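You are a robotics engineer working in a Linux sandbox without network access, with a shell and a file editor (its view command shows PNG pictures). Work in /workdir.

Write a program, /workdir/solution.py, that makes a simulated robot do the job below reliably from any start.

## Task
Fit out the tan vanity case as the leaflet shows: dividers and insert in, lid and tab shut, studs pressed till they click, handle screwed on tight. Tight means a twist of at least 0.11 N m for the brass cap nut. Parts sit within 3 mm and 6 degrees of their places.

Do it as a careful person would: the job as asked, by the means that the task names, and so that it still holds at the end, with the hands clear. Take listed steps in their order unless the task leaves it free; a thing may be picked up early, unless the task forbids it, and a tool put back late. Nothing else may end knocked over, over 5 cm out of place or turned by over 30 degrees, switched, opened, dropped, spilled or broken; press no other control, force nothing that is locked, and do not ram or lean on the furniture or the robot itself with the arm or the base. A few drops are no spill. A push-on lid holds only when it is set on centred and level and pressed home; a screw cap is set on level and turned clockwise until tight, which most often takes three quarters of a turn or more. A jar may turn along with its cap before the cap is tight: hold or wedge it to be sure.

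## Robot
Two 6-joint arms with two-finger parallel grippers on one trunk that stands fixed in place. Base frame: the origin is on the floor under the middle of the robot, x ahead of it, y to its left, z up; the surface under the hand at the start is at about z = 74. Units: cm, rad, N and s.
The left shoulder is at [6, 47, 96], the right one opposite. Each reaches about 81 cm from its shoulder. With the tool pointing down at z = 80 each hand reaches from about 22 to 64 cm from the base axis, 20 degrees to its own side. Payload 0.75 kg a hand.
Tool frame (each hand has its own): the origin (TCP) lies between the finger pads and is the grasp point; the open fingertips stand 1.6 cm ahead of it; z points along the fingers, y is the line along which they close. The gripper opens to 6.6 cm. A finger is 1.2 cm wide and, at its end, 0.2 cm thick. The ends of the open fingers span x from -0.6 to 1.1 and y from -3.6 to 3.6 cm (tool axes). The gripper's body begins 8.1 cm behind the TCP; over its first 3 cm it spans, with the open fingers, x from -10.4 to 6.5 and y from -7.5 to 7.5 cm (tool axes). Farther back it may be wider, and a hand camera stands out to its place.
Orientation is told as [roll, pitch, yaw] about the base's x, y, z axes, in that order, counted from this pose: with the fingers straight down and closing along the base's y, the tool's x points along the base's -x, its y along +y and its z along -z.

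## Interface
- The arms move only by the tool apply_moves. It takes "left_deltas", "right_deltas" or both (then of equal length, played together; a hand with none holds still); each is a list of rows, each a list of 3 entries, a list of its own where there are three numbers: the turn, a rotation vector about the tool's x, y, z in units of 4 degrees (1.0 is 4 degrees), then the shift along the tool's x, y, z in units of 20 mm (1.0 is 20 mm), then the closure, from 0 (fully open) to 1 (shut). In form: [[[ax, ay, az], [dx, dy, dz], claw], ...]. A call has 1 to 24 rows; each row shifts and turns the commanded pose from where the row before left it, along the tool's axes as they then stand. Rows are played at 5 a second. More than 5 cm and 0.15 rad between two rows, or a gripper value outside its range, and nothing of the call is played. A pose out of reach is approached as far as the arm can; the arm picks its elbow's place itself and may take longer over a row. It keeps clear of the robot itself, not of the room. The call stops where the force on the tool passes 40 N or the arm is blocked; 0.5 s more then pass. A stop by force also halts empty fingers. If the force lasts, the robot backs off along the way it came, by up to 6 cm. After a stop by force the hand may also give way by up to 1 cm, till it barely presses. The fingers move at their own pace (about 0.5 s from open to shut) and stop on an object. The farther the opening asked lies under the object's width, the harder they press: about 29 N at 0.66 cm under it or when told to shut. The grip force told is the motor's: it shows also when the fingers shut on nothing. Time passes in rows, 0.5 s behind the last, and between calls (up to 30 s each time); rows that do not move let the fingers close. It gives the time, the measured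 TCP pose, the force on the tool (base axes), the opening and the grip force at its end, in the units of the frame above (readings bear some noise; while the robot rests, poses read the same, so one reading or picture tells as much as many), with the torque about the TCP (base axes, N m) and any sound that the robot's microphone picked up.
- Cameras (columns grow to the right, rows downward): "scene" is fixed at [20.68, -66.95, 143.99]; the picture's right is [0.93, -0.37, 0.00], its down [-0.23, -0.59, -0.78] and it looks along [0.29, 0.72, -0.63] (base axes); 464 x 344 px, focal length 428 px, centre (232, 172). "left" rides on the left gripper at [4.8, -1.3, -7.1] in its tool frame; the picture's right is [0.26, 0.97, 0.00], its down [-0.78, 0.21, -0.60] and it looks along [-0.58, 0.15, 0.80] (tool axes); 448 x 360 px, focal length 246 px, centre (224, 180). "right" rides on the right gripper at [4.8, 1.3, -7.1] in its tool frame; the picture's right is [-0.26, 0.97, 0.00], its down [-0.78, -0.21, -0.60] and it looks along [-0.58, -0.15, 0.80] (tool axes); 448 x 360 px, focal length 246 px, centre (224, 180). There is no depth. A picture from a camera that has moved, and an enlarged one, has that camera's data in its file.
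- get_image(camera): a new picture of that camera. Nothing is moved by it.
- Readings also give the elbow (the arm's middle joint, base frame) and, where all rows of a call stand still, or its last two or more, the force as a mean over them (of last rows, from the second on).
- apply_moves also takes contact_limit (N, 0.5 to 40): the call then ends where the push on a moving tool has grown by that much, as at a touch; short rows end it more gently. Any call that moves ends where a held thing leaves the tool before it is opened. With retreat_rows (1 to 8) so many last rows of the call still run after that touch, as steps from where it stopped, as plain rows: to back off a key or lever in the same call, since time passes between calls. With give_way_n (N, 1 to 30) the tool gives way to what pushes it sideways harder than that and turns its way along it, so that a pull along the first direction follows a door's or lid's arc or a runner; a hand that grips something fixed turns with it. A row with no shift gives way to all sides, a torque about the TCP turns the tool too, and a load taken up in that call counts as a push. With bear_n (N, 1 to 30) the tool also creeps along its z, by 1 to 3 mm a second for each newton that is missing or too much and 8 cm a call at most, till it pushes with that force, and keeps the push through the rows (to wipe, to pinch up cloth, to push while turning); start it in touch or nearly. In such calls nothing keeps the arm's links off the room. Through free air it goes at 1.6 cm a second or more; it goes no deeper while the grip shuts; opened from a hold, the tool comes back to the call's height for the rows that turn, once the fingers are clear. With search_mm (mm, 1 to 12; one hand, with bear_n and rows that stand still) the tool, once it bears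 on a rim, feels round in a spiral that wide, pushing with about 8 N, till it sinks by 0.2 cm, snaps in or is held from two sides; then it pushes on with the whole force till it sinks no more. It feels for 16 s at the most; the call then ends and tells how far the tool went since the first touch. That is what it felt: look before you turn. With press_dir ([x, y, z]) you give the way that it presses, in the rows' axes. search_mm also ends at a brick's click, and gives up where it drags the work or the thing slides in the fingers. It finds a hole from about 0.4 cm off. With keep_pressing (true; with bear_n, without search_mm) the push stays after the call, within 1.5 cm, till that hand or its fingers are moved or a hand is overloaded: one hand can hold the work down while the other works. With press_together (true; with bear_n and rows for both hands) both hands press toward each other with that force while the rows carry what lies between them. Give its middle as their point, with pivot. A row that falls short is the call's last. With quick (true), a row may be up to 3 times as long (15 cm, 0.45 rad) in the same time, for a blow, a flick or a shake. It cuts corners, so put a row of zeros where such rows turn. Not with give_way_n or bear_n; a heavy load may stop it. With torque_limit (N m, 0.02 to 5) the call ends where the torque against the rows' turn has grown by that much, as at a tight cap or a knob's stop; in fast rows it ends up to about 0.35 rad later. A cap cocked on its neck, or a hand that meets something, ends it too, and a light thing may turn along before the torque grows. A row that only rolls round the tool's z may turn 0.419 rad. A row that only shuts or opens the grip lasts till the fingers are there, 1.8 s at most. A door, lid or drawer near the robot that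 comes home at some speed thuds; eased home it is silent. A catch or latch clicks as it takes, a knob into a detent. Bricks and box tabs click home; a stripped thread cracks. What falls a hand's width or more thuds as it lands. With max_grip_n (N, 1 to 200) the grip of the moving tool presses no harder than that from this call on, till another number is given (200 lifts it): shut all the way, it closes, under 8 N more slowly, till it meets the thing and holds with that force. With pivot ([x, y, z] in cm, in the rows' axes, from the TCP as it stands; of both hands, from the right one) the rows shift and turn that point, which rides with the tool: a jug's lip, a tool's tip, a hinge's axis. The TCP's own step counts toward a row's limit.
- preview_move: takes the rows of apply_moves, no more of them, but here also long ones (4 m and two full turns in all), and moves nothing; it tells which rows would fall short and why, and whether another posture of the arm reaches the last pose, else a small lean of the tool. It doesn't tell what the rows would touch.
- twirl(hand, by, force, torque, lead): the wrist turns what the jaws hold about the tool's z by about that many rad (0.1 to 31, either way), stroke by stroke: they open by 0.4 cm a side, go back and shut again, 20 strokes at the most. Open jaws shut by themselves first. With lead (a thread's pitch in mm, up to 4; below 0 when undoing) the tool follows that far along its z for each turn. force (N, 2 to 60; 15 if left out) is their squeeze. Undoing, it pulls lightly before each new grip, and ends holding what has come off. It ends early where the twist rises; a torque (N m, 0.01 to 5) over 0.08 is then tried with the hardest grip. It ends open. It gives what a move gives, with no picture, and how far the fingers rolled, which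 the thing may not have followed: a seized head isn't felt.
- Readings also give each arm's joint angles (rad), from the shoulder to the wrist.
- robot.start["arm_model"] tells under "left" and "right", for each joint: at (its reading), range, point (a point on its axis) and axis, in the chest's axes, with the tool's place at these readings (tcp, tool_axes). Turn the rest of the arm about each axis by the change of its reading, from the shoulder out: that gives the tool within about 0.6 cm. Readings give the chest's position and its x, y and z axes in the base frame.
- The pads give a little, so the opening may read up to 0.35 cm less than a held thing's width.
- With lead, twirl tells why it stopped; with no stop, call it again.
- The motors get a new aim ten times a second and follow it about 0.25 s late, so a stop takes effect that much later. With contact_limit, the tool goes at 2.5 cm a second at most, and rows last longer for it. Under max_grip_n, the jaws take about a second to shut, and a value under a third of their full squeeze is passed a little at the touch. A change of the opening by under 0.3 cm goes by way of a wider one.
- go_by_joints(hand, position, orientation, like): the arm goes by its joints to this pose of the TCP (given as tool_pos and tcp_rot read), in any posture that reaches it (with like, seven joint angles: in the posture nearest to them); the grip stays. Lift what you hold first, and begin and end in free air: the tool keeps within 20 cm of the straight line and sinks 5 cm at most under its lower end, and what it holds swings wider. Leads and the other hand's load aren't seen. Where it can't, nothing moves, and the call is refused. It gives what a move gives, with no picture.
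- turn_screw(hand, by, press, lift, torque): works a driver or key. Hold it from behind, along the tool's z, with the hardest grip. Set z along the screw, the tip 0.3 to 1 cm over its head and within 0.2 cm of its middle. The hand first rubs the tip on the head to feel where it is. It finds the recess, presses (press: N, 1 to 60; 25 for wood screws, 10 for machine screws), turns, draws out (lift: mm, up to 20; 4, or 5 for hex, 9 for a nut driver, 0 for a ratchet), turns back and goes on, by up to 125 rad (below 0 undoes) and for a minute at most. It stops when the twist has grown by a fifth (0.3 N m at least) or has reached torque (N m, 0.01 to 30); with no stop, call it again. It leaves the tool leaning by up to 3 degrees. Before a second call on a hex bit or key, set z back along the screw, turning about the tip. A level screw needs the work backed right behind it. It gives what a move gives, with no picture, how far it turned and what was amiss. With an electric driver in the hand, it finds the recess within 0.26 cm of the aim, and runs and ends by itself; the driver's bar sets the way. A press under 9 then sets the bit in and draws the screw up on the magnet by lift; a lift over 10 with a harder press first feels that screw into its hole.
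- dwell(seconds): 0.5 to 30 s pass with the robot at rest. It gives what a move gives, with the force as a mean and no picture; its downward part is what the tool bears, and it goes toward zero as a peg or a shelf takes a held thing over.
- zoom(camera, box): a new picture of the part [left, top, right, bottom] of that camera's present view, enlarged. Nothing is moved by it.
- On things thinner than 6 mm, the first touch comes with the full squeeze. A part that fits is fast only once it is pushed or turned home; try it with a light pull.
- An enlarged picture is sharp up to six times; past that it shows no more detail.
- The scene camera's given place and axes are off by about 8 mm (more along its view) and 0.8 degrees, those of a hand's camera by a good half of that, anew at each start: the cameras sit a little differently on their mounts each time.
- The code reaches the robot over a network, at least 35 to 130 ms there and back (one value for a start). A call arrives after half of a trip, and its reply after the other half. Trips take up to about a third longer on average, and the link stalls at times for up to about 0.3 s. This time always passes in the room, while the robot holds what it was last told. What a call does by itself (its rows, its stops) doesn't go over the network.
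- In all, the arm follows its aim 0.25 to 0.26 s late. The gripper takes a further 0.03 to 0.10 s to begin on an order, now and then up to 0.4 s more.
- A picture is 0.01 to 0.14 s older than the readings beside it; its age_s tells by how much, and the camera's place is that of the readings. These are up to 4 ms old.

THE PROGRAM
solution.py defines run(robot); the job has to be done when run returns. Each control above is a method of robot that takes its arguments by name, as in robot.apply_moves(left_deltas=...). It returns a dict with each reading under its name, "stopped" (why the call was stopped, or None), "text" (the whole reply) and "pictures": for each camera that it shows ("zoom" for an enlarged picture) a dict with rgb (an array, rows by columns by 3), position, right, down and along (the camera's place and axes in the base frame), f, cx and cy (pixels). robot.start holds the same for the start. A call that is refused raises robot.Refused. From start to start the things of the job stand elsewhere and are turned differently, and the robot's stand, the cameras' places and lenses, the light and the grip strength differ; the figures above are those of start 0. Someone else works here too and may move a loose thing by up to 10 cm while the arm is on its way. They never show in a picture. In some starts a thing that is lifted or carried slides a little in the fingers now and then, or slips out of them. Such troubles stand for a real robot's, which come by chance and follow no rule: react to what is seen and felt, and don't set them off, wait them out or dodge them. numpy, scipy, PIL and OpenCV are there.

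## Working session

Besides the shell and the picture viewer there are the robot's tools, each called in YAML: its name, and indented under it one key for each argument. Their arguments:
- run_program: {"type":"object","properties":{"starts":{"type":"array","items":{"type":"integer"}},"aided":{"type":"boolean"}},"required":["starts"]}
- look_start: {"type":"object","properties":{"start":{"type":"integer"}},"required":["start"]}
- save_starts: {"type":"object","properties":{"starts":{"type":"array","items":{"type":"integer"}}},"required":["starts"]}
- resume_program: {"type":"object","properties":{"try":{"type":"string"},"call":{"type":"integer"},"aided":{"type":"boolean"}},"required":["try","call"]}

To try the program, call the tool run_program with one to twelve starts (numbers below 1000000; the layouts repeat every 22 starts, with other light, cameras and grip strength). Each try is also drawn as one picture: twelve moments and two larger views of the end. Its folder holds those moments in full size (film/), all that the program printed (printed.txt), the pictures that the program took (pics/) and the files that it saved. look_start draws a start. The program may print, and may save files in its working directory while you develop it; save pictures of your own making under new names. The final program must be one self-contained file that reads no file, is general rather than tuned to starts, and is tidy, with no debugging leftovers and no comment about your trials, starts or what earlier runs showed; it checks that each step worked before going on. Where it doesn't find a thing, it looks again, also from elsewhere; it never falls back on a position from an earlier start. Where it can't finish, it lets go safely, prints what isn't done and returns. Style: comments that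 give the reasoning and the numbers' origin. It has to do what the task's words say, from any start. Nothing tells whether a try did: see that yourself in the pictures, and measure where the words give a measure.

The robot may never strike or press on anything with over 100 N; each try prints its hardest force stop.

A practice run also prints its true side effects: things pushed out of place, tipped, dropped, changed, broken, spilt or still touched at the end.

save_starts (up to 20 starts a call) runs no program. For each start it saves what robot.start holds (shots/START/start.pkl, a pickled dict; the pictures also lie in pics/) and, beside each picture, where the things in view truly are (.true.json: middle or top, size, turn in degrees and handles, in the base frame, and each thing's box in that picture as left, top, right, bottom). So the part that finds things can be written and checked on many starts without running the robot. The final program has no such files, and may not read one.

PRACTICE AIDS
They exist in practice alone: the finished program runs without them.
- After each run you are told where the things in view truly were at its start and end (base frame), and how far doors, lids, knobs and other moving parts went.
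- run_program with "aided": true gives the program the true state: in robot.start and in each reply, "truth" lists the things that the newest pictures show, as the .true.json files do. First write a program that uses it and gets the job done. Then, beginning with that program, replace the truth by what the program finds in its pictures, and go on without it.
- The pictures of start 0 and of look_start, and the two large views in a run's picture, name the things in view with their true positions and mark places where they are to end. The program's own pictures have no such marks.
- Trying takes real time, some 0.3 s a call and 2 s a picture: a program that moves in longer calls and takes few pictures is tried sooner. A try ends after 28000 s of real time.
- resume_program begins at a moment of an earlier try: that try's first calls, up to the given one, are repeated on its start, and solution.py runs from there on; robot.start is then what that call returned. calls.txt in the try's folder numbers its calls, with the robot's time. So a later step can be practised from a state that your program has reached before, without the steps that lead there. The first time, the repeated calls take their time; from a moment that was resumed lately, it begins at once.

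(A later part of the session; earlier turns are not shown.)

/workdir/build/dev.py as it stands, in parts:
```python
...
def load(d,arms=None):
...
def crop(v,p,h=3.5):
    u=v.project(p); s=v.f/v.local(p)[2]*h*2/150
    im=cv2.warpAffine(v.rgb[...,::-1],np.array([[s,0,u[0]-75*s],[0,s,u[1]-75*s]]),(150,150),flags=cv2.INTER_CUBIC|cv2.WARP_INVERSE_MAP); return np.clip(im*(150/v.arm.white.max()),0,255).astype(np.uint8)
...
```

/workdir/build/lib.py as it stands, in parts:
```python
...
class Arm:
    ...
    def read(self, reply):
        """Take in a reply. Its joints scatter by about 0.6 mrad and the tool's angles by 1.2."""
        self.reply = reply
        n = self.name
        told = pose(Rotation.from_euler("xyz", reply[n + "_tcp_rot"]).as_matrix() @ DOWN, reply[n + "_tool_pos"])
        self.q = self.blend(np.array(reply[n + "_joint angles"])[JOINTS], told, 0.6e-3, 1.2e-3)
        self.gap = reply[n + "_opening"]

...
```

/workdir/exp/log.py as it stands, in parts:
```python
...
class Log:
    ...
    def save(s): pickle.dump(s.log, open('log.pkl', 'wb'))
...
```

run_program:
  starts: [112,113,114,115,116,117,118,119,120,121,122,123]

```text
start 112: the program ran to its end; ended at 1238 s after 788 calls; force stops 0; side effects: none; picture: runs/053_start112/film.png
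truly, at the start (base frame, cm): tan vanity case middle [53.7, 24.3, 77.9], turned 171.0 degrees; long divider middle [46.6, 52.6, 76.8], turned -12.0 degrees; short divider middle [45.7, 48.3, 76.8], turned -12.0 degrees; cream jewellery insert middle [36.3, 17.7, 75.3], turned -87.0 degrees; leather handle middle [35.5, 41.1, 75.5], turned -176.0 degrees; brass handle collar middle [42.1, -14.1, 74.3], turned 0.0 degrees; brass handle collar middle [35.6, -10.8, 74.3], turned -170.0 degrees; brass cap nut middle [59.4, -5.4, 75.0], turned -53.0 degrees; brass cap nut middle [47.7, -12.1, 75.0], turned 6.0 degrees; brass corner stud middle [55.0, 7.3, 74.7], turned 0.0 degrees; brass corner stud middle [52.1, 10.2, 74.8], turned -172.0 degrees; brass corner stud middle [52.6, 37.7, 74.8], turned 116.0 degrees; brass corner stud middle [27.4, -4.3, 74.8], turned 60.0 degrees; closing tab middle [52.3, 15.2, 94.7], turned to 85.0 degrees (shut 0.0, open 100.0); fittings board middle [45.5, 0.5, 74.5], turned -90.0 degrees; vanity case lid middle [52.6, 16.9, 87.1], turned to 102.0 degrees (shut 0.0, open 102.0)
truly, at the end (base frame, cm): tan vanity case middle [52.4, 28.0, 77.9], turned -167.0 degrees; leather handle middle [52.4, 28.0, 85.4], turned -166.0 degrees; brass handle collar middle [46.6, 26.7, 83.6], turned 5.0 degrees; brass handle collar middle [58.3, 29.3, 83.6], turned -130.0 degrees; brass cap nut middle [46.6, 26.7, 85.3], turned 14.0 degrees; brass cap nut middle [58.3, 29.4, 85.3], turned 39.0 degrees; brass corner stud middle [46.1, 22.4, 83.5], turned -156.0 degrees; brass corner stud middle [44.2, 30.3, 83.5], turned -128.0 degrees; brass corner stud middle [58.8, 33.7, 83.5], turned 99.0 degrees; trough lid middle [32.5, -35.8, 75.2],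 turned -90.0 degrees; red thumb nut middle [31.0, -51.5, 74.7], turned -90.0 degrees; closing tab middle [51.1, 33.6, 80.8], turned to 0.0 degrees (shut 0.0, open 100.0); black bearing keeper middle [39.5, -51.8, 75.8], turned -90.0 degrees; vanity case lid middle [52.4, 28.0, 82.5], turned to -0.0 degrees (shut 0.0, open 102.0); white paint trough middle [33.7, -24.5, 75.5], turned -90.0 degrees; brown oil bottle middle [35.8, 58.3, 77.3], turned -90.0 degrees
truly, parts that move: closing tab turns from 0 (shut) to 100 (open) degrees: 85 at the start, 0 to 100 on the way, 0 at the end; vanity case lid turns from 0 (shut) to 102 (open) degrees: 102 at the start, -0 to 102 on the way, -0 at the end
The case is fitted out.

start 113: the program ran to its end; ended at 1319 s after 833 calls; force stops 0; side effects: none; picture: runs/053_start113/film.png
truly, at the start (base frame, cm): tan vanity case middle [54.0, 5.3, 77.9], turned 95.0 degrees; long divider middle [30.8, 26.4, 76.8], turned 19.0 degrees; short divider middle [32.2, 22.2, 76.8], turned 19.0 degrees; cream jewellery insert middle [37.5, 2.6, 75.3], turned -117.0 degrees; leather handle middle [50.4, 23.7, 75.5], turned -4.0 degrees; brass handle collar middle [48.2, -14.2, 75.3], turned -15.0 degrees; brass handle collar middle [31.1, -27.5, 74.3], turned -152.0 degrees; brass cap nut middle [26.9, -15.2, 75.0], turned 175.0 degrees; brass cap nut middle [58.3, -20.9, 75.0], turned 167.0 degrees; brass corner stud middle [24.6, -0.5, 74.8], turned 128.0 degrees; brass corner stud middle [23.0, -4.4, 74.8], turned -76.0 degrees; brass corner stud middle [33.4, 16.6, 74.8], turned -19.0 degrees; brass corner stud middle [55.5, -7.3, 74.8], turned 81.0 degrees; closing tab middle [44.8, 4.5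, 94.7], turned to 85.0 degrees (shut 0.0, open 100.0); vanity case lid middle [46.5, 4.6, 87.1], turned to 102.0 degrees (shut 0.0, open 102.0); divider stand middle [31.5, 24.3, 75.0], turned -71.0 degrees
truly, at the end (base frame, cm): tan vanity case middle [51.1, 36.0, 77.9], turned 8.0 degrees; leather handle middle [51.1, 36.1, 85.4], turned 8.0 degrees; brass handle collar middle [57.0, 36.8, 83.6], turned -45.0 degrees; brass cap nut middle [45.2, 35.1, 85.3], turned 170.0 degrees; brass cap nut middle [57.0, 36.9, 85.3], turned -168.0 degrees; brass corner stud middle [43.1, 39.0, 83.5], turned -163.0 degrees; brass corner stud middle [59.1, 33.1, 83.5], turned -8.0 degrees; brass corner stud middle [57.9, 41.2, 83.5], turned 117.0 degrees; brown oil bottle middle [30.8, 43.3, 77.3], turned -90.0 degrees; white cleaner bottle middle [30.8, 49.3, 77.7], turned -90.0 degrees; white paint trough middle [28.7, -39.5, 75.5], turned -90.0 degrees; vanity case lid middle [51.1, 36.0, 82.5], turned to -0.0 degrees (shut 0.0, open 102.0); grey suede eraser middle [24.8, 46.3, 75.5], turned -94.0 degrees; roller cheek middle [43.5, -40.5, 76.3], turned -90.0 degrees; roller cheek middle [43.5, -33.5, 76.3], turned -90.0 degrees; trough lid middle [27.5, -50.8, 75.2], turned -90.0 degrees
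truly, parts that move: closing tab turns from 0 (shut) to 100 (open) degrees: 85 at the start, 0 to 100 on the way, 0 at the end; vanity case lid turns from 0 (shut) to 102 (open) degrees: 102 at the start, -0 to 102 on the way, -0 at the end
The case is fitted out.

start 114: the program ran to its end; ended at 1583 s after 1009 calls; force stops 0; side effects: none; picture: runs/053_start114/film.png
truly, at the start (base frame, cm): tan vanity case middle [42.4, 1.6, 77.9], turned 77.0 degrees; long divider middle [47.1, 22.8, 76.8], turned 2.0 degrees; short divider middle [47.3, 18.4, 76.8], turned 2.0 degrees; cream jewellery insert middle [28.4, -5.0, 75.3], turned -90.0 degrees; leather handle middle [30.3, 18.1, 75.5], turned -104.0 degrees; brass handle collar middle [59.5, -9.4, 74.3], turned 157.0 degrees; brass handle collar middle [28.5, -35.0, 74.3], turned -88.0 degrees; brass cap nut middle [54.0, -7.4, 75.0], turned -47.0 degrees; brass cap nut middle [24.3, -16.1, 75.0], turned 20.0 degrees; brass corner stud middle [37.4, -13.8, 74.8], turned -72.0 degrees; brass corner stud middle [51.7, -13.8, 74.8], turned -150.0 degrees; closing tab middle [33.4, 3.6, 94.7], turned to 85.0 degrees (shut 0.0, open 100.0); vanity case lid middle [35.1, 3.3, 87.1], turned to 102.0 degrees (shut 0.0, open 102.0); roller cheek middle [43.5, -43.5, 76.3], turned -90.0 degrees; fittings board middle [40.5, -24.5, 74.5], turned -90.0 degrees; brass bearing middle [52.5, -43.5, 74.8], turned -90.0 degrees
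truly, at the end (base frame, cm): tan vanity case middle [28.7, 18.0, 77.9], turned 87.0 degrees; leather handle middle [28.7, 18.0, 85.4], turned 88.0 degrees; brass handle collar middle [28.9, 24.0, 83.6], turned 28.0 degrees; brass cap nut middle [29.0, 24.0, 85.3], turned -31.0 degrees; brass cap nut middle [28.4, 12.0, 85.3], turned 154.0 degrees; brass corner stud middle [33.1, 25.3, 83.5], turned 179.0 degrees; brass corner stud middle [24.9, 25.7, 83.5], turned -135.0 degrees; brass corner stud middle [24.2, 10.7, 83.5], turned 178.0 degrees; white cleaner bottle middle [30.8, 39.3, 77.7], turned -90.0 degrees; brown oil bottle middle [30.8, 33.3, 77.3], turned -90.0 degrees; horsehair brush middle [27.8, 45.3, 75.5], turned -88.0 degrees; grey suede eraser middle [24.8, 36.3, 75.5], turned -94.0 degrees; white paint trough middle [28.7, -49.5, 75.5], turned -90.0 degrees; vanity case lid middle [28.7, 18.0, 82.5], turned to -0.0 degrees (shut 0.0, open 102.0); roller cheek middle [43.5, -43.5, 76.3], turned -90.0 degrees; brown tin lid middle [27.5, 52.5, 74.5], turned -90.0 degrees
truly, parts that move: closing tab turns from 0 (shut) to 100 (open) degrees: 85 at the start, 0 to 100 on the way, 0 at the end; vanity case lid turns from 0 (shut) to 102 (open) degrees: 102 at the start, -0 to 102 on the way, -0 at the end
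stud 1: the stud did not find its place
The case is fitted out.

start 115: the program ran to its end; ended at 1292 s after 850 calls; force stops 0; side effects: none; picture: runs/053_start115/film.png
truly, at the start (base frame, cm): tan vanity case middle [44.9, 18.1, 77.9], turned 84.0 degrees; long divider middle [47.1, 39.4, 76.8], turned 2.0 degrees; short divider middle [47.3, 35.0, 76.8], turned 2.0 degrees; cream jewellery insert middle [30.6, 9.2, 75.3], turned -100.0 degrees; leather handle middle [30.7, 29.3, 75.5], turned -60.0 degrees; brass handle collar middle [58.9, 6.9, 74.3], turned -120.0 degrees; brass handle collar middle [36.9, -14.5, 75.3], turned -136.0 degrees; brass cap nut middle [45.6, -12.4, 76.0], turned -23.0 degrees; brass cap nut middle [59.3, -21.5, 75.0], turned -102.0 degrees; brass corner stud middle [63.3, -13.0, 74.8], turned 66.0 degrees; brass corner stud middle [39.9, -0.3, 74.8], turned 6.0 degrees; brass corner stud middle [42.5, 5.5, 74.8], turned 170.0 degrees; closing tab middle [35.7, 19.1, 94.7], turned to 85.0 degrees (shut 0.0, open 100.0); vanity case lid middle [37.4, 19.0, 87.1], turned to 102.0 degrees (shut 0.0, open 102.0); fittings board middle [46.0, -10.2, 74.5], turned -84.0 degrees; divider stand middle [47.2, 37.2, 75.0], turned -88.0 degrees
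truly, at the end (base frame, cm): tan vanity case middle [47.5, 24.8, 77.9], turned -167.0 degrees; leather handle middle [47.4, 24.8, 85.4], turned 13.0 degrees; brass handle collar middle [53.5, 26.0, 83.6], turned -115.0 degrees; brass handle collar middle [41.7, 23.5, 83.6], turned -54.0 degrees; brass cap nut middle [53.4, 26.1, 85.3], turned 21.0 degrees; brass cap nut middle [41.7, 23.5, 85.3], turned -120.0 degrees; brass corner stud middle [41.1, 19.1, 83.5], turned 79.0 degrees; brass corner stud middle [39.3, 27.1, 83.5], turned -11.0 degrees; brass corner stud middle [55.7, 22.4, 83.5], turned 153.0 degrees; brown oil bottle middle [30.8, 48.3, 77.3], turned -90.0 degrees; white paint trough middle [28.7, -34.5, 75.5], turned -90.0 degrees; trough lid middle [27.5, -45.8, 75.2], turned -90.0 degrees; closing tab middle [46.3, 30.4, 80.8], turned to 0.0 degrees (shut 0.0, open 100.0); white cleaner bottle middle [30.8, 54.3, 77.7], turned -90.0 degrees; grey suede eraser middle [24.8, 51.3, 75.5], turned -94.0 degrees; roller cheek middle [43.5, -35.5, 76.3], turned -90.0 degrees
truly, parts that move: closing tab turns from 0 (shut) to 100 (open) degrees: 85 at the start, 0 to 100 on the way, 0 at the end; vanity case lid turns from 0 (shut) to 102 (open) degrees: 102 at the start, -0 to 102 on the way, -0 at the end
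The case is fitted out.

start 116: the program ran to its end; ended at 1127 s after 749 calls; force stops 0; side effects: none; picture: runs/053_start116/film.png
truly, at the start (base frame, cm): tan vanity case middle [52.3, 15.9, 77.9], turned 134.0 degrees; long divider middle [52.1, 35.5, 76.8], turned -35.0 degrees; short divider middle [49.5, 31.9, 76.8], turned -35.0 degrees; cream jewellery insert middle [27.2, 20.6, 75.3], turned -90.0 degrees; leather handle middle [30.0, 38.5, 75.5], turned 152.0 degrees; brass handle collar middle [28.5, -5.1, 74.3], turned 65.0 degrees; brass handle collar middle [37.6, 8.1, 74.3], turned -26.0 degrees; brass cap nut middle [39.1, -1.9, 76.0], turned 139.0 degrees; brass cap nut middle [31.4, 7.6, 75.0], turned -169.0 degrees; brass corner stud middle [57.5, 2.8, 74.8], turned 106.0 degrees; brass corner stud middle [36.3, -11.8, 74.8], turned 149.0 degrees; brass corner stud middle [36.2, 14.8, 74.8], turned 170.0 degrees; vanity case lid middle [47.0, 10.7, 87.1], turned to 102.0 degrees (shut 0.0, open 102.0); fittings board middle [40.5, -4.5, 74.5], turned -90.0 degrees; roller cheek middle [43.5, -23.5, 76.3], turned -90.0 degrees; divider stand middle [50.8, 33.7, 75.0], turned -125.0 degrees
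truly, at the end (base frame, cm): tan vanity case middle [47.0, 21.4, 77.9], turned 148.0 degrees; leather handle middle [47.0, 21.4, 85.4], turned 148.0 degrees; brass handle collar middle [41.9, 24.4, 83.6], turned 126.0 degrees; brass handle collar middle [52.0, 18.3, 83.6], turned 3.0 degrees; brass cap nut middle [41.9, 24.5, 85.3], turned 97.0 degrees; brass cap nut middle [52.0, 18.2, 85.3], turned 178.0 degrees; brass corner stud middle [51.2, 13.9, 83.5], turned 35.0 degrees; brass corner stud middle [38.4, 21.8, 83.5], turned 135.0 degrees; brass corner stud middle [42.8, 28.8, 83.5], turned -153.0 degrees; trough lid middle [27.5, -40.8, 75.2], turned -90.0 degrees; brown oil bottle middle [30.8, 53.3, 77.3], turned -90.0 degrees; white paint trough middle [28.7, -29.5, 75.5], turned -90.0 degrees; roller base middle [41.2, -43.0, 78.0], turned -90.0 degrees; roller cheek middle [43.5, -30.5, 76.3], turned -90.0 degrees; vanity case lid middle [47.0, 21.4, 82.5], turned to -0.0 degrees (shut 0.0, open 102.0); closing tab middle [50.0, 26.2, 80.8], turned to 0.0 degrees (shut 0.0, open 100.0)
truly, parts that move: vanity case lid turns from 0 (shut) to 102 (open) degrees: 102 at the start, -0 to 102 on the way, -0 at the end; closing tab turns from 0 (shut) to 100 (open) degrees: 85 at the start, 0 to 100 on the way, 0 at the end
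The case is fitted out.

start 117: the program ran to its end; ended at 1240 s after 757 calls; force stops 0; side effects: none; picture: runs/053_start117/film.png
truly, at the start (base frame, cm): tan vanity case middle [61.5, 14.4, 77.9], turned 98.0 degrees; long divider middle [56.2, 43.0, 76.8], turned -38.0 degrees; short divider middle [53.5, 39.5, 76.8], turned -38.0 degrees; cream jewellery insert middle [32.4, 9.7, 75.3], turned -90.0 degrees; leather handle middle [37.4, 31.6, 75.5], turned -68.0 degrees; brass handle collar middle [49.1, -12.2, 75.1], turned -69.0 degrees; brass handle collar middle [41.7, 9.8, 74.3], turned 4.0 degrees; brass cap nut middle [50.2, 11.1, 75.0], turned -139.0 degrees; brass cap nut middle [50.7, -18.4, 75.0], turned 101.0 degrees; brass corner stud middle [32.9, -1.8, 74.8], turned -122.0 degrees; brass corner stud middle [39.5, -18.5, 74.8], turned -111.0 degrees; brass corner stud middle [47.6, 18.1, 74.8], turned 145.0 degrees; brass corner stud middle [40.9, 4.7, 74.8], turned -86.0 degrees; closing tab middle [52.4, 13.1, 94.7], turned to 85.0 degrees (shut 0.0, open 100.0); vanity case lid middle [54.1, 13.3, 87.1], turned to 102.0 degrees (shut 0.0, open 102.0); divider stand middle [54.8, 41.2, 75.0], turned -128.0 degrees
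truly, at the end (base frame, cm): tan vanity case middle [48.1, 27.5, 77.9], turned 152.0 degrees; leather handle middle [48.1, 27.5, 85.4], turned -28.0 degrees; brass handle collar middle [42.8, 30.4, 83.6], turned 50.0 degrees; brass handle collar middle [53.4, 24.7, 83.6], turned 40.0 degrees; brass cap nut middle [53.4, 24.6, 85.3], turned -152.0 degrees; brass cap nut middle [42.8, 30.3, 85.3], turned -167.0 degrees; brass corner stud middle [43.4, 34.7, 83.5], turned -61.0 degrees; brass corner stud middle [39.5, 27.4, 83.5], turned -51.0 degrees; brass corner stud middle [56.6, 27.5, 83.5], turned 146.0 degrees; brass corner stud middle [52.7, 20.3, 83.5], turned -55.0 degrees; trough lid middle [32.5, -40.8, 75.2], turned -90.0 degrees; vanity case lid middle [48.1, 27.5, 82.5], turned to -0.0 degrees (shut 0.0, open 102.0); brown oil bottle middle [35.8, 53.3, 77.3], turned -90.0 degrees; white paint trough middle [33.7, -29.5, 75.5], turned -90.0 degrees; closing tab middle [50.8, 32.5, 80.8], turned to 0.0 degrees (shut 0.0, open 100.0); grey suede eraser middle [29.8, 56.3, 75.5], turned -94.0 degrees
truly, parts that move: closing tab turns from 0 (shut) to 100 (open) degrees: 85 at the start, 0 to 100 on the way, 0 at the end; vanity case lid turns from 0 (shut) to 102 (open) degrees: 102 at the start, -0 to 102 on the way, -0 at the end
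The case is fitted out.

start 118: the program ran to its end; ended at 1420 s after 902 calls; force stops 0; side effects: none; picture: runs/053_start118/film.png
truly, at the start (base frame, cm): tan vanity case middle [41.7, 7.8, 77.9], turned -81.0 degrees; long divider middle [42.9, 33.7, 76.8], turned -26.0 degrees; short divider middle [41.0, 29.8, 76.8], turned -26.0 degrees; cream jewellery insert middle [27.5, 2.4, 75.3], turned -94.0 degrees; leather handle middle [33.3, 21.4, 75.5], turned 0.0 degrees; brass handle collar middle [29.8, -21.9, 74.3], turned -21.0 degrees; brass handle collar middle [23.0, -15.8, 74.3], turned 174.0 degrees; brass cap nut middle [57.6, -1.6, 75.0], turned 11.0 degrees; brass cap nut middle [42.7, -17.5, 76.0], turned -10.0 degrees; brass corner stud middle [52.2, -23.9, 74.8], turned -9.0 degrees; brass corner stud middle [55.7, -6.3, 74.8], turned 158.0 degrees; brass corner stud middle [55.9, -17.0, 74.8], turned -154.0 degrees; closing tab middle [50.8, 9.3, 94.7], turned to 85.0 degrees (shut 0.0, open 100.0); vanity case lid middle [49.1, 9.0, 87.1], turned to 102.0 degrees (shut 0.0, open 102.0); divider stand middle [41.9, 31.8, 75.0], turned -116.0 degrees; fittings board middle [38.5, -13.6, 74.5], turned -90.0 degrees
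truly, at the end (base frame, cm): tan vanity case middle [34.6, 19.9, 77.9], turned 153.0 degrees; leather handle middle [34.6, 19.9, 85.4], turned 153.0 degrees; brass handle collar middle [29.3, 22.6, 83.6], turned -108.0 degrees; brass handle collar middle [39.9, 17.2, 83.6], turned 88.0 degrees; brass cap nut middle [39.9, 17.1, 85.3], turned 62.0 degrees; brass cap nut middle [29.2, 22.7, 85.3], turned 44.0 degrees; brass corner stud middle [43.1, 20.1, 83.5], turned -146.0 degrees; brass corner stud middle [26.0, 19.7, 83.5], turned -157.0 degrees; brass corner stud middle [29.8, 27.0, 83.5], turned 118.0 degrees; brown oil bottle middle [30.8, 43.3, 77.3], turned -90.0 degrees; closing tab middle [37.2, 25.0, 80.8], turned to 0.0 degrees (shut 0.0, open 100.0); white cleaner bottle middle [30.8, 49.3, 77.7], turned -90.0 degrees; white paint trough middle [28.7, -39.5, 75.5], turned -90.0 degrees; vanity case lid middle [34.6, 19.9, 82.5], turned to -0.0 degrees (shut 0.0, open 102.0); grey suede eraser middle [24.8, 46.3, 75.5], turned -94.0 degrees; roller cheek middle [43.5, -40.5, 76.3], turned -90.0 degrees
truly, parts that move: closing tab turns from 0 (shut) to 100 (open) degrees: 85 at the start, 0 to 100 on the way, 0 at the end; vanity case lid turns from 0 (shut) to 102 (open) degrees: 102 at the start, -0 to 102 on the way, -0 at the end
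The case is fitted out.

start 119: the program ran to its end; ended at 1249 s after 778 calls; force stops 0; side effects: none; picture: runs/053_start119/film.png
truly, at the start (base frame, cm): tan vanity case middle [51.2, 23.0, 77.9], turned 13.0 degrees; long divider middle [50.4, 48.4, 76.8], turned -17.0 degrees; short divider middle [49.1, 44.2, 76.8], turned -17.0 degrees; cream jewellery insert middle [32.1, 20.1, 75.3], turned -87.0 degrees; leather handle middle [43.9, 36.6, 75.5], turned -165.0 degrees; brass handle collar middle [29.0, -4.2, 74.3], turned 164.0 degrees; brass handle collar middle [68.1, 16.0, 74.3], turned 144.0 degrees; brass cap nut middle [30.9, 5.1, 75.0], turned -108.0 degrees; brass cap nut middle [59.7, -2.6, 75.0], turned -148.0 degrees; brass corner stud middle [33.0, -14.6, 74.8], turned -102.0 degrees; brass corner stud middle [52.1, 13.1, 74.8], turned 104.0 degrees; brass corner stud middle [40.3, 12.3, 74.8], turned 49.0 degrees; closing tab middle [49.1, 32.0, 94.7], turned to 85.0 degrees (shut 0.0, open 100.0); vanity case lid middle [49.5, 30.3, 87.1], turned to 102.0 degrees (shut 0.0, open 102.0); fittings board middle [45.5, 0.5, 74.5], turned -90.0 degrees; divider stand middle [49.7, 46.3, 75.0], turned -107.0 degrees
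truly, at the end (base frame, cm): tan vanity case middle [52.2, 29.4, 77.9], turned -163.0 degrees; leather handle middle [52.2, 29.4, 85.4], turned 17.0 degrees; brass handle collar middle [46.5, 27.7, 83.6], turned -152.0 degrees; brass cap nut middle [58.0, 31.1, 85.3], turned -110.0 degrees; brass cap nut middle [46.5, 27.7, 85.3], turned -75.0 degrees; brass corner stud middle [46.2, 23.3, 83.5], turned -55.0 degrees; brass corner stud middle [43.9, 31.2, 83.5], turned 151.0 degrees; brass corner stud middle [58.3, 35.4, 83.5], turned 97.0 degrees; trough lid middle [32.5, -35.8, 75.2], turned -90.0 degrees; red thumb nut middle [31.0, -51.5, 74.7], turned -90.0 degrees; closing tab middle [50.6, 34.9, 80.8], turned to 0.0 degrees (shut 0.0, open 100.0); black bearing keeper middle [39.5, -51.8, 75.8], turned -90.0 degrees; vanity case lid middle [52.2, 29.4, 82.5], turned to -0.0 degrees (shut 0.0, open 102.0); white paint trough middle [33.7, -24.5, 75.5], turned -90.0 degrees; roller base middle [46.2, -38.0, 78.0], turned -90.0 degrees; red thumb nut middle [31.0, -58.5, 74.7], turned -90.0 degrees
truly, parts that move: closing tab turns from 0 (shut) to 100 (open) degrees: 85 at the start, 0 to 100 on the way, 0 at the end; vanity case lid turns from 0 (shut) to 102 (open) degrees: 102 at the start, -0 to 102 on the way, -0 at the end
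The case is fitted out.

start 120: the program ran to its end; ended at 1139 s after 702 calls; force stops 0; side effects: none; picture: runs/053_start120/film.png
truly, at the start (base frame, cm): tan vanity case middle [54.3, 18.0, 77.9], turned 8.0 degrees; long divider middle [54.5, 40.9, 76.8], turned 23.0 degrees; short divider middle [56.2, 36.9, 76.8], turned 23.0 degrees; cream jewellery insert middle [28.5, 16.5, 75.3], turned -80.0 degrees; leather handle middle [35.9, 40.4, 75.5], turned -37.0 degrees; brass handle collar middle [45.4, 4.4, 74.3], turned 155.0 degrees; brass handle collar middle [39.6, 13.5, 74.3], turned -179.0 degrees; brass corner stud middle [40.6, 21.9, 74.8], turned -164.0 degrees; brass corner stud middle [42.9, -19.0, 74.8], turned 8.0 degrees; fittings board middle [40.5, -4.5, 74.5], turned -90.0 degrees; roller cheek middle [43.5, -23.5, 76.3], turned -90.0 degrees; closing tab middle [53.0, 27.1, 94.7], turned to 85.0 degrees (shut 0.0, open 100.0); white paint trough middle [28.7, -29.5, 75.5], turned -90.0 degrees; roller cheek middle [43.5, -30.5, 76.3], turned -90.0 degrees; brass bearing middle [52.5, -23.5, 74.8], turned -90.0 degrees; vanity case lid middle [53.3, 25.4, 87.1], turned to 102.0 degrees (shut 0.0, open 102.0)
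truly, at the end (base frame, cm): tan vanity case middle [35.9, 38.7, 77.9], turned 84.0 degrees; leather handle middle [35.9, 38.7, 85.4], turned -95.0 degrees; brass handle collar middle [35.4, 32.7, 83.6], turned -148.0 degrees; brass handle collar middle [36.5, 44.5, 83.6], turned -126.0 degrees; brass cap nut middle [35.3, 32.7, 85.3], turned -176.0 degrees; brass cap nut middle [36.5, 44.6, 85.3], turned -101.0 degrees; brass corner stud middle [31.1, 31.6, 83.5], turned 136.0 degrees; brass corner stud middle [32.5, 46.5, 83.5], turned -178.0 degrees; brass corner stud middle [40.7, 45.7, 83.5], turned 178.0 degrees; vanity case lid middle [35.9, 38.7, 82.5], turned to -0.0 degrees (shut 0.0, open 102.0); closing tab middle [41.6, 38.1, 80.8], turned to 0.0 degrees (shut 0.0, open 100.0); trough lid middle [27.5, -40.8, 75.2], turned -90.0 degrees; brown oil bottle middle [30.8, 53.3, 77.3], turned -90.0 degrees; white paint trough middle [28.7, -29.5, 75.5], turned -90.0 degrees; roller base middle [41.2, -43.0, 78.0], turned -90.0 degrees; roller cheek middle [43.5, -30.5, 76.3], turned -90.0 degrees
truly, parts that move: closing tab turns from 0 (shut) to 100 (open) degrees: 85 at the start, 0 to 100 on the way, 0 at the end; vanity case lid turns from 0 (shut) to 102 (open) degrees: 102 at the start, -0 to 102 on the way, -0 at the end
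The case is fitted out.

start 121: the program ran to its end; ended at 1325 s after 912 calls; force stops 0; side effects: none; picture: runs/053_start121/film.png
truly, at the start (base frame, cm): tan vanity case middle [43.6, 23.5, 77.9], turned -94.0 degrees; long divider middle [41.6, 55.2, 76.8], turned -31.0 degrees; short divider middle [39.3, 51.4, 76.8], turned -31.0 degrees; cream jewellery insert middle [29.4, 23.1, 75.3], turned -92.0 degrees; leather handle middle [38.6, 44.4, 75.5], turned -3.0 degrees; brass handle collar middle [52.6, 36.4, 74.3], turned 148.0 degrees; brass cap nut middle [39.9, 0.4, 76.0], turned 87.0 degrees; brass cap nut middle [23.7, 6.8, 75.0], turned -138.0 degrees; brass corner stud middle [43.4, -6.9, 74.8], turned -13.0 degrees; brass corner stud middle [44.6, 38.1, 74.8], turned 88.0 degrees; closing tab middle [52.8, 22.8, 94.7], turned to 85.0 degrees (shut 0.0, open 100.0); vanity case lid middle [51.0, 23.0, 87.1], turned to 102.0 degrees (shut 0.0, open 102.0); roller cheek middle [43.5, -13.5, 76.3], turned -90.0 degrees; fittings board middle [41.7, 1.2, 74.5], turned -94.0 degrees; white paint trough middle [28.7, -19.5, 75.5], turned -90.0 degrees; roller cheek middle [43.5, -20.5, 76.3], turned -90.0 degrees
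truly, at the end (base frame, cm): tan vanity case middle [42.3, 18.6, 77.9], turned -96.0 degrees; leather handle middle [42.2, 18.5, 85.4], turned -96.0 degrees; brass handle collar middle [41.7, 12.6, 83.6], turned 169.0 degrees; brass cap nut middle [41.7, 12.7, 85.3], turned 99.0 degrees; brass cap nut middle [42.9, 24.6, 85.3], turned -97.0 degrees; brass corner stud middle [45.6, 10.8, 83.5], turned 60.0 degrees; brass corner stud middle [47.1, 25.7, 83.5], turned 168.0 degrees; brass corner stud middle [38.9, 26.5, 83.5], turned 83.0 degrees; brass corner stud middle [37.4, 11.6, 83.5], turned -154.0 degrees; black bearing keeper middle [34.5, -46.8, 75.8], turned -90.0 degrees; red thumb nut middle [26.0, -46.5, 74.7], turned -90.0 degrees; trough lid middle [27.5, -30.8, 75.2], turned -90.0 degrees; black bearing keeper middle [34.5, -53.2, 75.8], turned -90.0 degrees; blue wiper middle [42.5, -50.0, 76.7], turned 0.0 degrees; closing tab middle [36.5, 19.2, 80.8], turned to 0.0 degrees (shut 0.0, open 100.0); roller base middle [41.2, -33.0, 78.0], turned -90.0 degrees
truly, parts that move: closing tab turns from 0 (shut) to 100 (open) degrees: 85 at the start, 0 to 100 on the way, 0 at the end; vanity case lid turns from 0 (shut) to 102 (open) degrees: 102 at the start, -0 to 102 on the way, -0 at the end
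stud 3: the stud did not find its place
cap nut 1: the fingers missed the cap nut
The case is fitted out.

start 122: the program ran to its end; ended at 1371 s after 869 calls; force stops 0; side effects: none; picture: runs/053_start122/film.png
truly, at the start (base frame, cm): tan vanity case middle [49.4, 14.7, 77.9], turned 94.0 degrees; long divider middle [50.1, 42.6, 76.8], turned 6.0 degrees; short divider middle [50.6, 38.2, 76.8], turned 6.0 degrees; cream jewellery insert middle [33.1, 11.5, 75.3], turned -84.0 degrees; leather handle middle [32.0, 32.7, 75.5], turned -65.0 degrees; brass handle collar middle [49.0, -7.7, 75.3], turned 51.0 degrees; brass handle collar middle [30.6, -9.4, 74.3], turned -116.0 degrees; brass cap nut middle [62.2, 9.1, 75.0], turned 176.0 degrees; brass cap nut middle [59.3, 1.4, 75.0], turned -101.0 degrees; brass corner stud middle [37.1, -12.3, 74.8], turned -80.0 degrees; brass corner stud middle [45.5, 27.1, 74.8], turned 44.0 degrees; closing tab middle [40.2, 14.1, 94.7], turned to 85.0 degrees (shut 0.0, open 100.0); vanity case lid middle [41.9, 14.2, 87.1], turned to 102.0 degrees (shut 0.0, open 102.0); fittings board middle [45.5, -4.5, 74.5], turned -90.0 degrees; roller cheek middle [48.5, -23.5, 76.3], turned -90.0 degrees; white paint trough middle [33.7, -29.5, 75.5], turned -90.0 degrees
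truly, at the end (base frame, cm): tan vanity case middle [32.8, 31.5, 77.9], turned 95.0 degrees; leather handle middle [32.8, 31.4, 85.4], turned 95.0 degrees; brass handle collar middle [32.3, 37.4, 83.6], turned 62.0 degrees; brass handle collar middle [33.4, 25.5, 83.6], turned -139.0 degrees; brass cap nut middle [33.3, 25.5, 85.3], turned -138.0 degrees; brass cap nut middle [32.3, 37.5, 85.3], turned -22.0 degrees; brass corner stud middle [36.3, 39.3, 83.5], turned 58.0 degrees; brass corner stud middle [28.1, 38.6, 83.5], turned 67.0 degrees; brass corner stud middle [37.5, 24.3, 83.5], turned 20.0 degrees; brass corner stud middle [29.4, 23.7, 83.5], turned -156.0 degrees; vanity case lid middle [32.8, 31.5, 82.5], turned to -0.0 degrees (shut 0.0, open 102.0); trough lid middle [32.5, -40.8, 75.2], turned -90.0 degrees; white paint trough middle [33.7, -29.5, 75.5], turned -90.0 degrees; red thumb nut middle [31.0, -56.5, 74.7], turned -90.0 degrees; roller base middle [46.2, -43.0, 78.0], turned -90.0 degrees; black bearing keeper middle [39.5, -56.8, 75.8], turned -90.0 degrees
truly, parts that move: closing tab turns from 0 (shut) to 100 (open) degrees: 85 at the start, 0 to 100 on the way, 0 at the end; vanity case lid turns from 0 (shut) to 102 (open) degrees: 102 at the start, -0 to 102 on the way, -0 at the end
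The case is fitted out.

start 123: the program ran to its end; ended at 1322 s after 869 calls; force stops 0; side effects: none; picture: runs/053_start123/film.png
truly, at the start (base frame, cm): tan vanity case middle [42.5, 6.4, 77.9], turned 26.0 degrees; long divider middle [44.0, 36.6, 76.8], turned 15.0 degrees; short divider middle [45.1, 32.4, 76.8], turned 15.0 degrees; cream jewellery insert middle [24.6, 9.5, 75.3], turned 90.0 degrees; leather handle middle [49.2, 20.6, 75.5], turned 163.0 degrees; brass handle collar middle [53.5, -26.7, 74.3], turned -126.0 degrees; brass handle collar middle [26.1, -4.5, 74.3], turned 153.0 degrees; brass cap nut middle [43.7, -28.5, 75.0], turned -7.0 degrees; brass cap nut middle [46.2, -5.7, 75.0], turned 156.0 degrees; brass corner stud middle [26.3, -22.0, 74.8], turned 13.0 degrees; brass corner stud middle [33.8, -5.3, 74.8], turned 29.0 degrees; closing tab middle [38.5, 14.7, 94.7], turned to 85.0 degrees (shut 0.0, open 100.0); vanity case lid middle [39.3, 13.1, 87.1], turned to 102.0 degrees (shut 0.0, open 102.0); fittings board middle [40.5, -14.5, 74.5], turned -90.0 degrees; divider stand middle [44.6, 34.5, 75.0], turned -75.0 degrees; brown oil bottle middle [30.8, 43.3, 77.3], turned -90.0 degrees
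truly, at the end (base frame, cm): tan vanity case middle [38.2, 10.1, 77.9], turned -85.0 degrees; leather handle middle [38.3, 10.0, 85.4], turned 95.0 degrees; brass handle collar middle [38.8, 4.1, 83.6], turned 150.0 degrees; brass handle collar middle [37.8, 16.1, 83.6], turned 157.0 degrees; brass cap nut middle [38.8, 4.1, 85.3], turned 65.0 degrees; brass cap nut middle [37.7, 16.1, 85.3], turned 96.0 degrees; brass corner stud middle [34.8, 2.3, 83.5], turned -52.0 degrees; brass corner stud middle [41.7, 17.9, 83.5], turned 52.0 degrees; brass corner stud middle [43.0, 3.0, 83.5], turned 79.0 degrees; brown oil bottle middle [30.8, 43.3, 77.3], turned -90.0 degrees; white cleaner bottle middle [30.8, 49.3, 77.7], turned -90.0 degrees; white paint trough middle [28.7, -39.5, 75.5], turned -90.0 degrees; grey suede eraser middle [24.8, 46.3, 75.5], turned -94.0 degrees; roller cheek middle [43.5, -40.5, 76.3], turned -90.0 degrees; trough lid middle [27.5, -50.8, 75.2], turned -90.0 degrees; roller cheek middle [43.5, -33.5, 76.3], turned -90.0 degrees
truly, parts that move: closing tab turns from 0 (shut) to 100 (open) degrees: 85 at the start, 0 to 100 on the way, 0 at the end; vanity case lid turns from 0 (shut) to 102 (open) degrees: 102 at the start, -0 to 102 on the way, -0 at the end
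The case is fitted out.
```

```bash
cd /workdir; d=runs/053_start121; ls $d; ls $d/film | tr '\n' ' '; ls $d/pics | wc -l; ls $d/pics | tail -4; tail -3 $d/calls.txt | cut -c1-260; grep -c -i snap $d/calls.txt; python -c "
from PIL import Image; import glob
print(Image.open('$d/film.png').size, [Image.open(f).size for f in sorted(glob.glob('$d/film/*'))][-3:])"
```

```text
calls.txt
film
film.png
pics
printed.txt
solution.py
00_0s.png 01_36s.png 02_73s.png 03_156s.png 04_225s.png 05_319s.png 06_442s.png 07_607s.png 08_792s.png 09_974s.png 10_1142s.png 11_1325s.png 338
967_zoom.json
967_zoom.png
969_zoom.json
969_zoom.png
910 1321.9 s apply_moves
911 1322.0 s zoom
912 1324.9 s apply_moves
0
(1280, 1000) [(640, 400), (640, 400), (640, 400)]
```

```bash
cd /workdir; python - <<'EOF'
from PIL import Image, ImageDraw
import glob, json, numpy as np
S=Image.new('RGB',(4*400,3*300))
for k,s in enumerate(range(112,124)):
    im=Image.open('runs/053_start%d/film.png'%s).convert('RGB')
    f=sorted(glob.glob('runs/053_start%d/film/*'%s))[-1]
    t=Image.open(f).convert('RGB').crop((120,50,520,350)); ImageDraw.Draw(t).text((5,5),str(s),fill=(255,0,0))
    S.paste(t,(k%4*400,k//4*300))
S.save('tmp/ends_053.png')
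Image.open('runs/053_start121/film.png').crop((0,600,1280,1000)).save('tmp/end121.png')
print(open('runs/053_start121/pics/969_zoom.json').read()[:400])
EOF
```

```text
{"position": [34.27, 20.96, 97.77], "right": [0.6004, 0.7942, -0.0933], "down": [0.4128, -0.2079, 0.8868], "along": [0.685, -0.571, -0.4526], "f": 488.3, "cx": 267.6, "cy": 343.5, "age_s": 0.122}
```

View /workdir/tmp/end121.png

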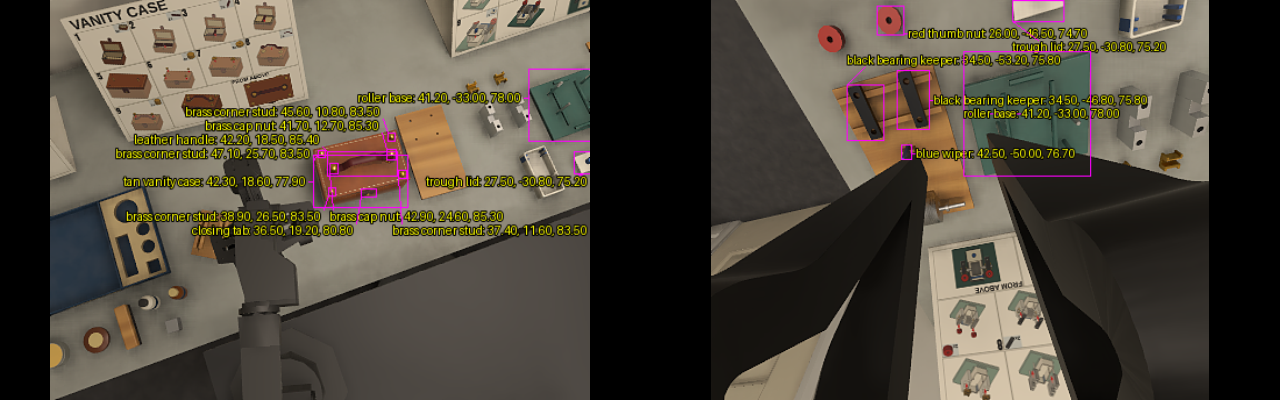

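```bash
cd /workdir; python - <<'EOF'
from PIL import Image, ImageDraw
import glob, json, numpy as np
ends={112:(52.4,28,-167),113:(51.1,36,8),114:(28.7,18,87),115:(47.5,24.8,-167),116:(47,21.4,148),117:(48.1,27.5,152),118:(34.6,19.9,153),119:(52.2,29.4,-163),120:(35.9,38.7,84),121:(42.3,18.6,-96),122:(32.8,31.5,95),123:(38.2,10.1,-85)}
W,H=168,135; S=Image.new('RGB',(9*W,4*H))
for k,(s,(x,y,a)) in enumerate(ends.items()):
    F=sorted(glob.glob('runs/053_start%d/pics/*.png'%s),key=lambda f:int(f.split('/')[-1].split('_')[0])); J=[json.load(open(f[:-3]+'json')) for f in F]
    P=np.array([j['position'] for j in J]); pl=[f.endswith('left.png') for f in F]
    hits=[i+3 for i in range(36,len(F)-4) if all(pl[i:i+3]) and np.abs(P[i:i+3,:2]-P[i,:2]).max()<2.5 and P[i,2]>P[i+1,2]+1 and P[i+1,2]>P[i+2,2]+.5]
    c,n=np.cos(np.radians(a)),np.sin(np.radians(a)); Q=np.array([[x+c*u-n*v,y+n*u+c*v,84] for u in(-8.5,8.5) for v in(-5,5)])
    def shows(i):
        j=J[i]; d=Q-j['position']; z=d@j['along']; w,h=Image.open(F[i]).size; u=d@j['right']/z*j['f']+j['cx']; v=d@j['down']/z*j['f']+j['cy']
        return (z>0).all() and z.max()<36 and (u>0).all() and (u<w).all() and (v>0).all() and (v<h*(.55 if pl[i] else 1)).all()
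    last=next(i for i in range(len(F)-1,0,-1) if shows(i))
    print(s,hits,last,len(F),end='; ')
    for m,i in enumerate([hits[-2],hits[-1],last]):
        t=Image.open(F[i]).convert('RGB').resize((W,H),Image.LANCZOS); ImageDraw.Draw(t).text((3,3),str(s),fill=(0,255,0)); S.paste(t,((k%3*3+m)*W,k//3*H))
S.save('tmp/check_053.png')
EOF
```

```text
112 [50, 58, 66] 134 157; 113 [50, 58, 66] 137 162; 114 [54, 62, 70] 76 190; 115 [50, 58, 66] 144 158; 116 [50, 58, 66] 42 148; 117 [54, 62, 70] 135 154; 118 [54, 62, 70] 55 172; 119 [50, 58, 66] 133 152; 120 [54, 62, 70] 71 150; 121 [50, 58, 66] 74 169; 122 [54, 62, 70] 145 168; 123 [50, 58, 66] 74 159; 
```

View /workdir/tmp/check_053.png

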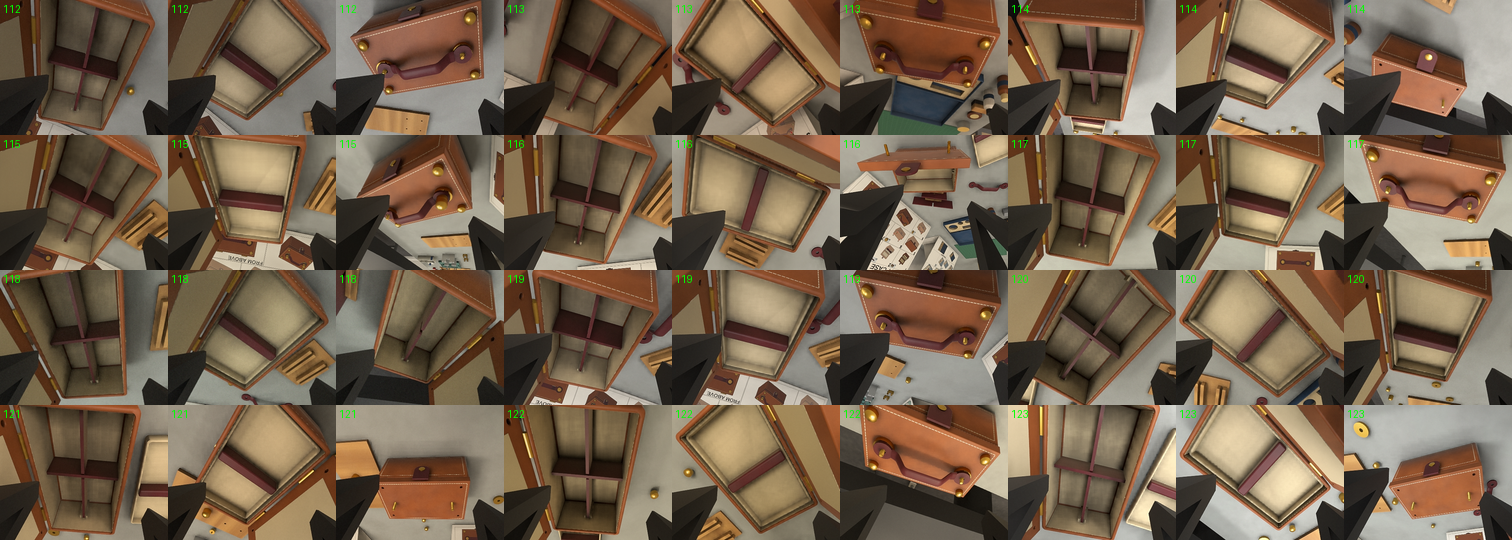

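```bash
cd /workdir; python - <<'EOF'
from PIL import Image, ImageDraw
import glob, json, numpy as np
# the unlisted stud lies opposite one of the listed ones, through the case's middle
miss={112:(60.6,25.7),113:(44.3,30.8),114:(32.5,10.3),115:(53.9,30.5),116:(55.6,21.0),118:(39.4,12.8),119:(60.5,27.6),120:(39.3,30.9),123:(33.4,17.2)}
W=150; S=Image.new('RGB',(9*W,W))
for k,(s,p) in enumerate(miss.items()):
    F=sorted(glob.glob('runs/053_start%d/pics/*zoom.png'%s),key=lambda f:int(f.split('/')[-1].split('_')[0]))
    for f in F[::-1]:
        j=json.load(open(f[:-3]+'json')); d=np.array([*p,83.6])-j['position']; z=d@j['along']; im=Image.open(f); w,h=im.size; u=d@j['right']/z*j['f']+j['cx']; v=d@j['down']/z*j['f']+j['cy']
        if 12<z<32 and .2*w<u<.8*w and .15*h<v<.6*h and j['f']<700:
            r=5*j['f']/z; t=im.convert('RGB').crop([int(a) for a in(u-r,v-r,u+r,v+r)]).resize((W,W),Image.LANCZOS); ImageDraw.Draw(t).text((3,3),'%d %s'%(s,f.split('/')[-1][:4]),fill=(0,255,0)); S.paste(t,(k*W,0)); break
S.save('tmp/studs_053.png')
EOF
cmp solution.py runs/053_start123/solution.py && echo same; grep -n -E '\bopen\(|pickle|import (os|sys)|note\(|truth' solution.py
```

```text
same
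570:        """Negative inside; a little short of the truth off the edges."""
```

View /workdir/tmp/studs_053.png

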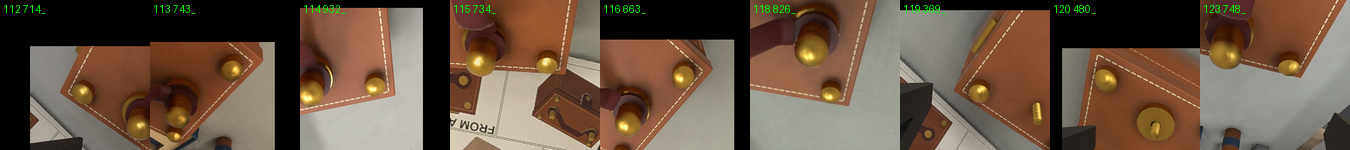

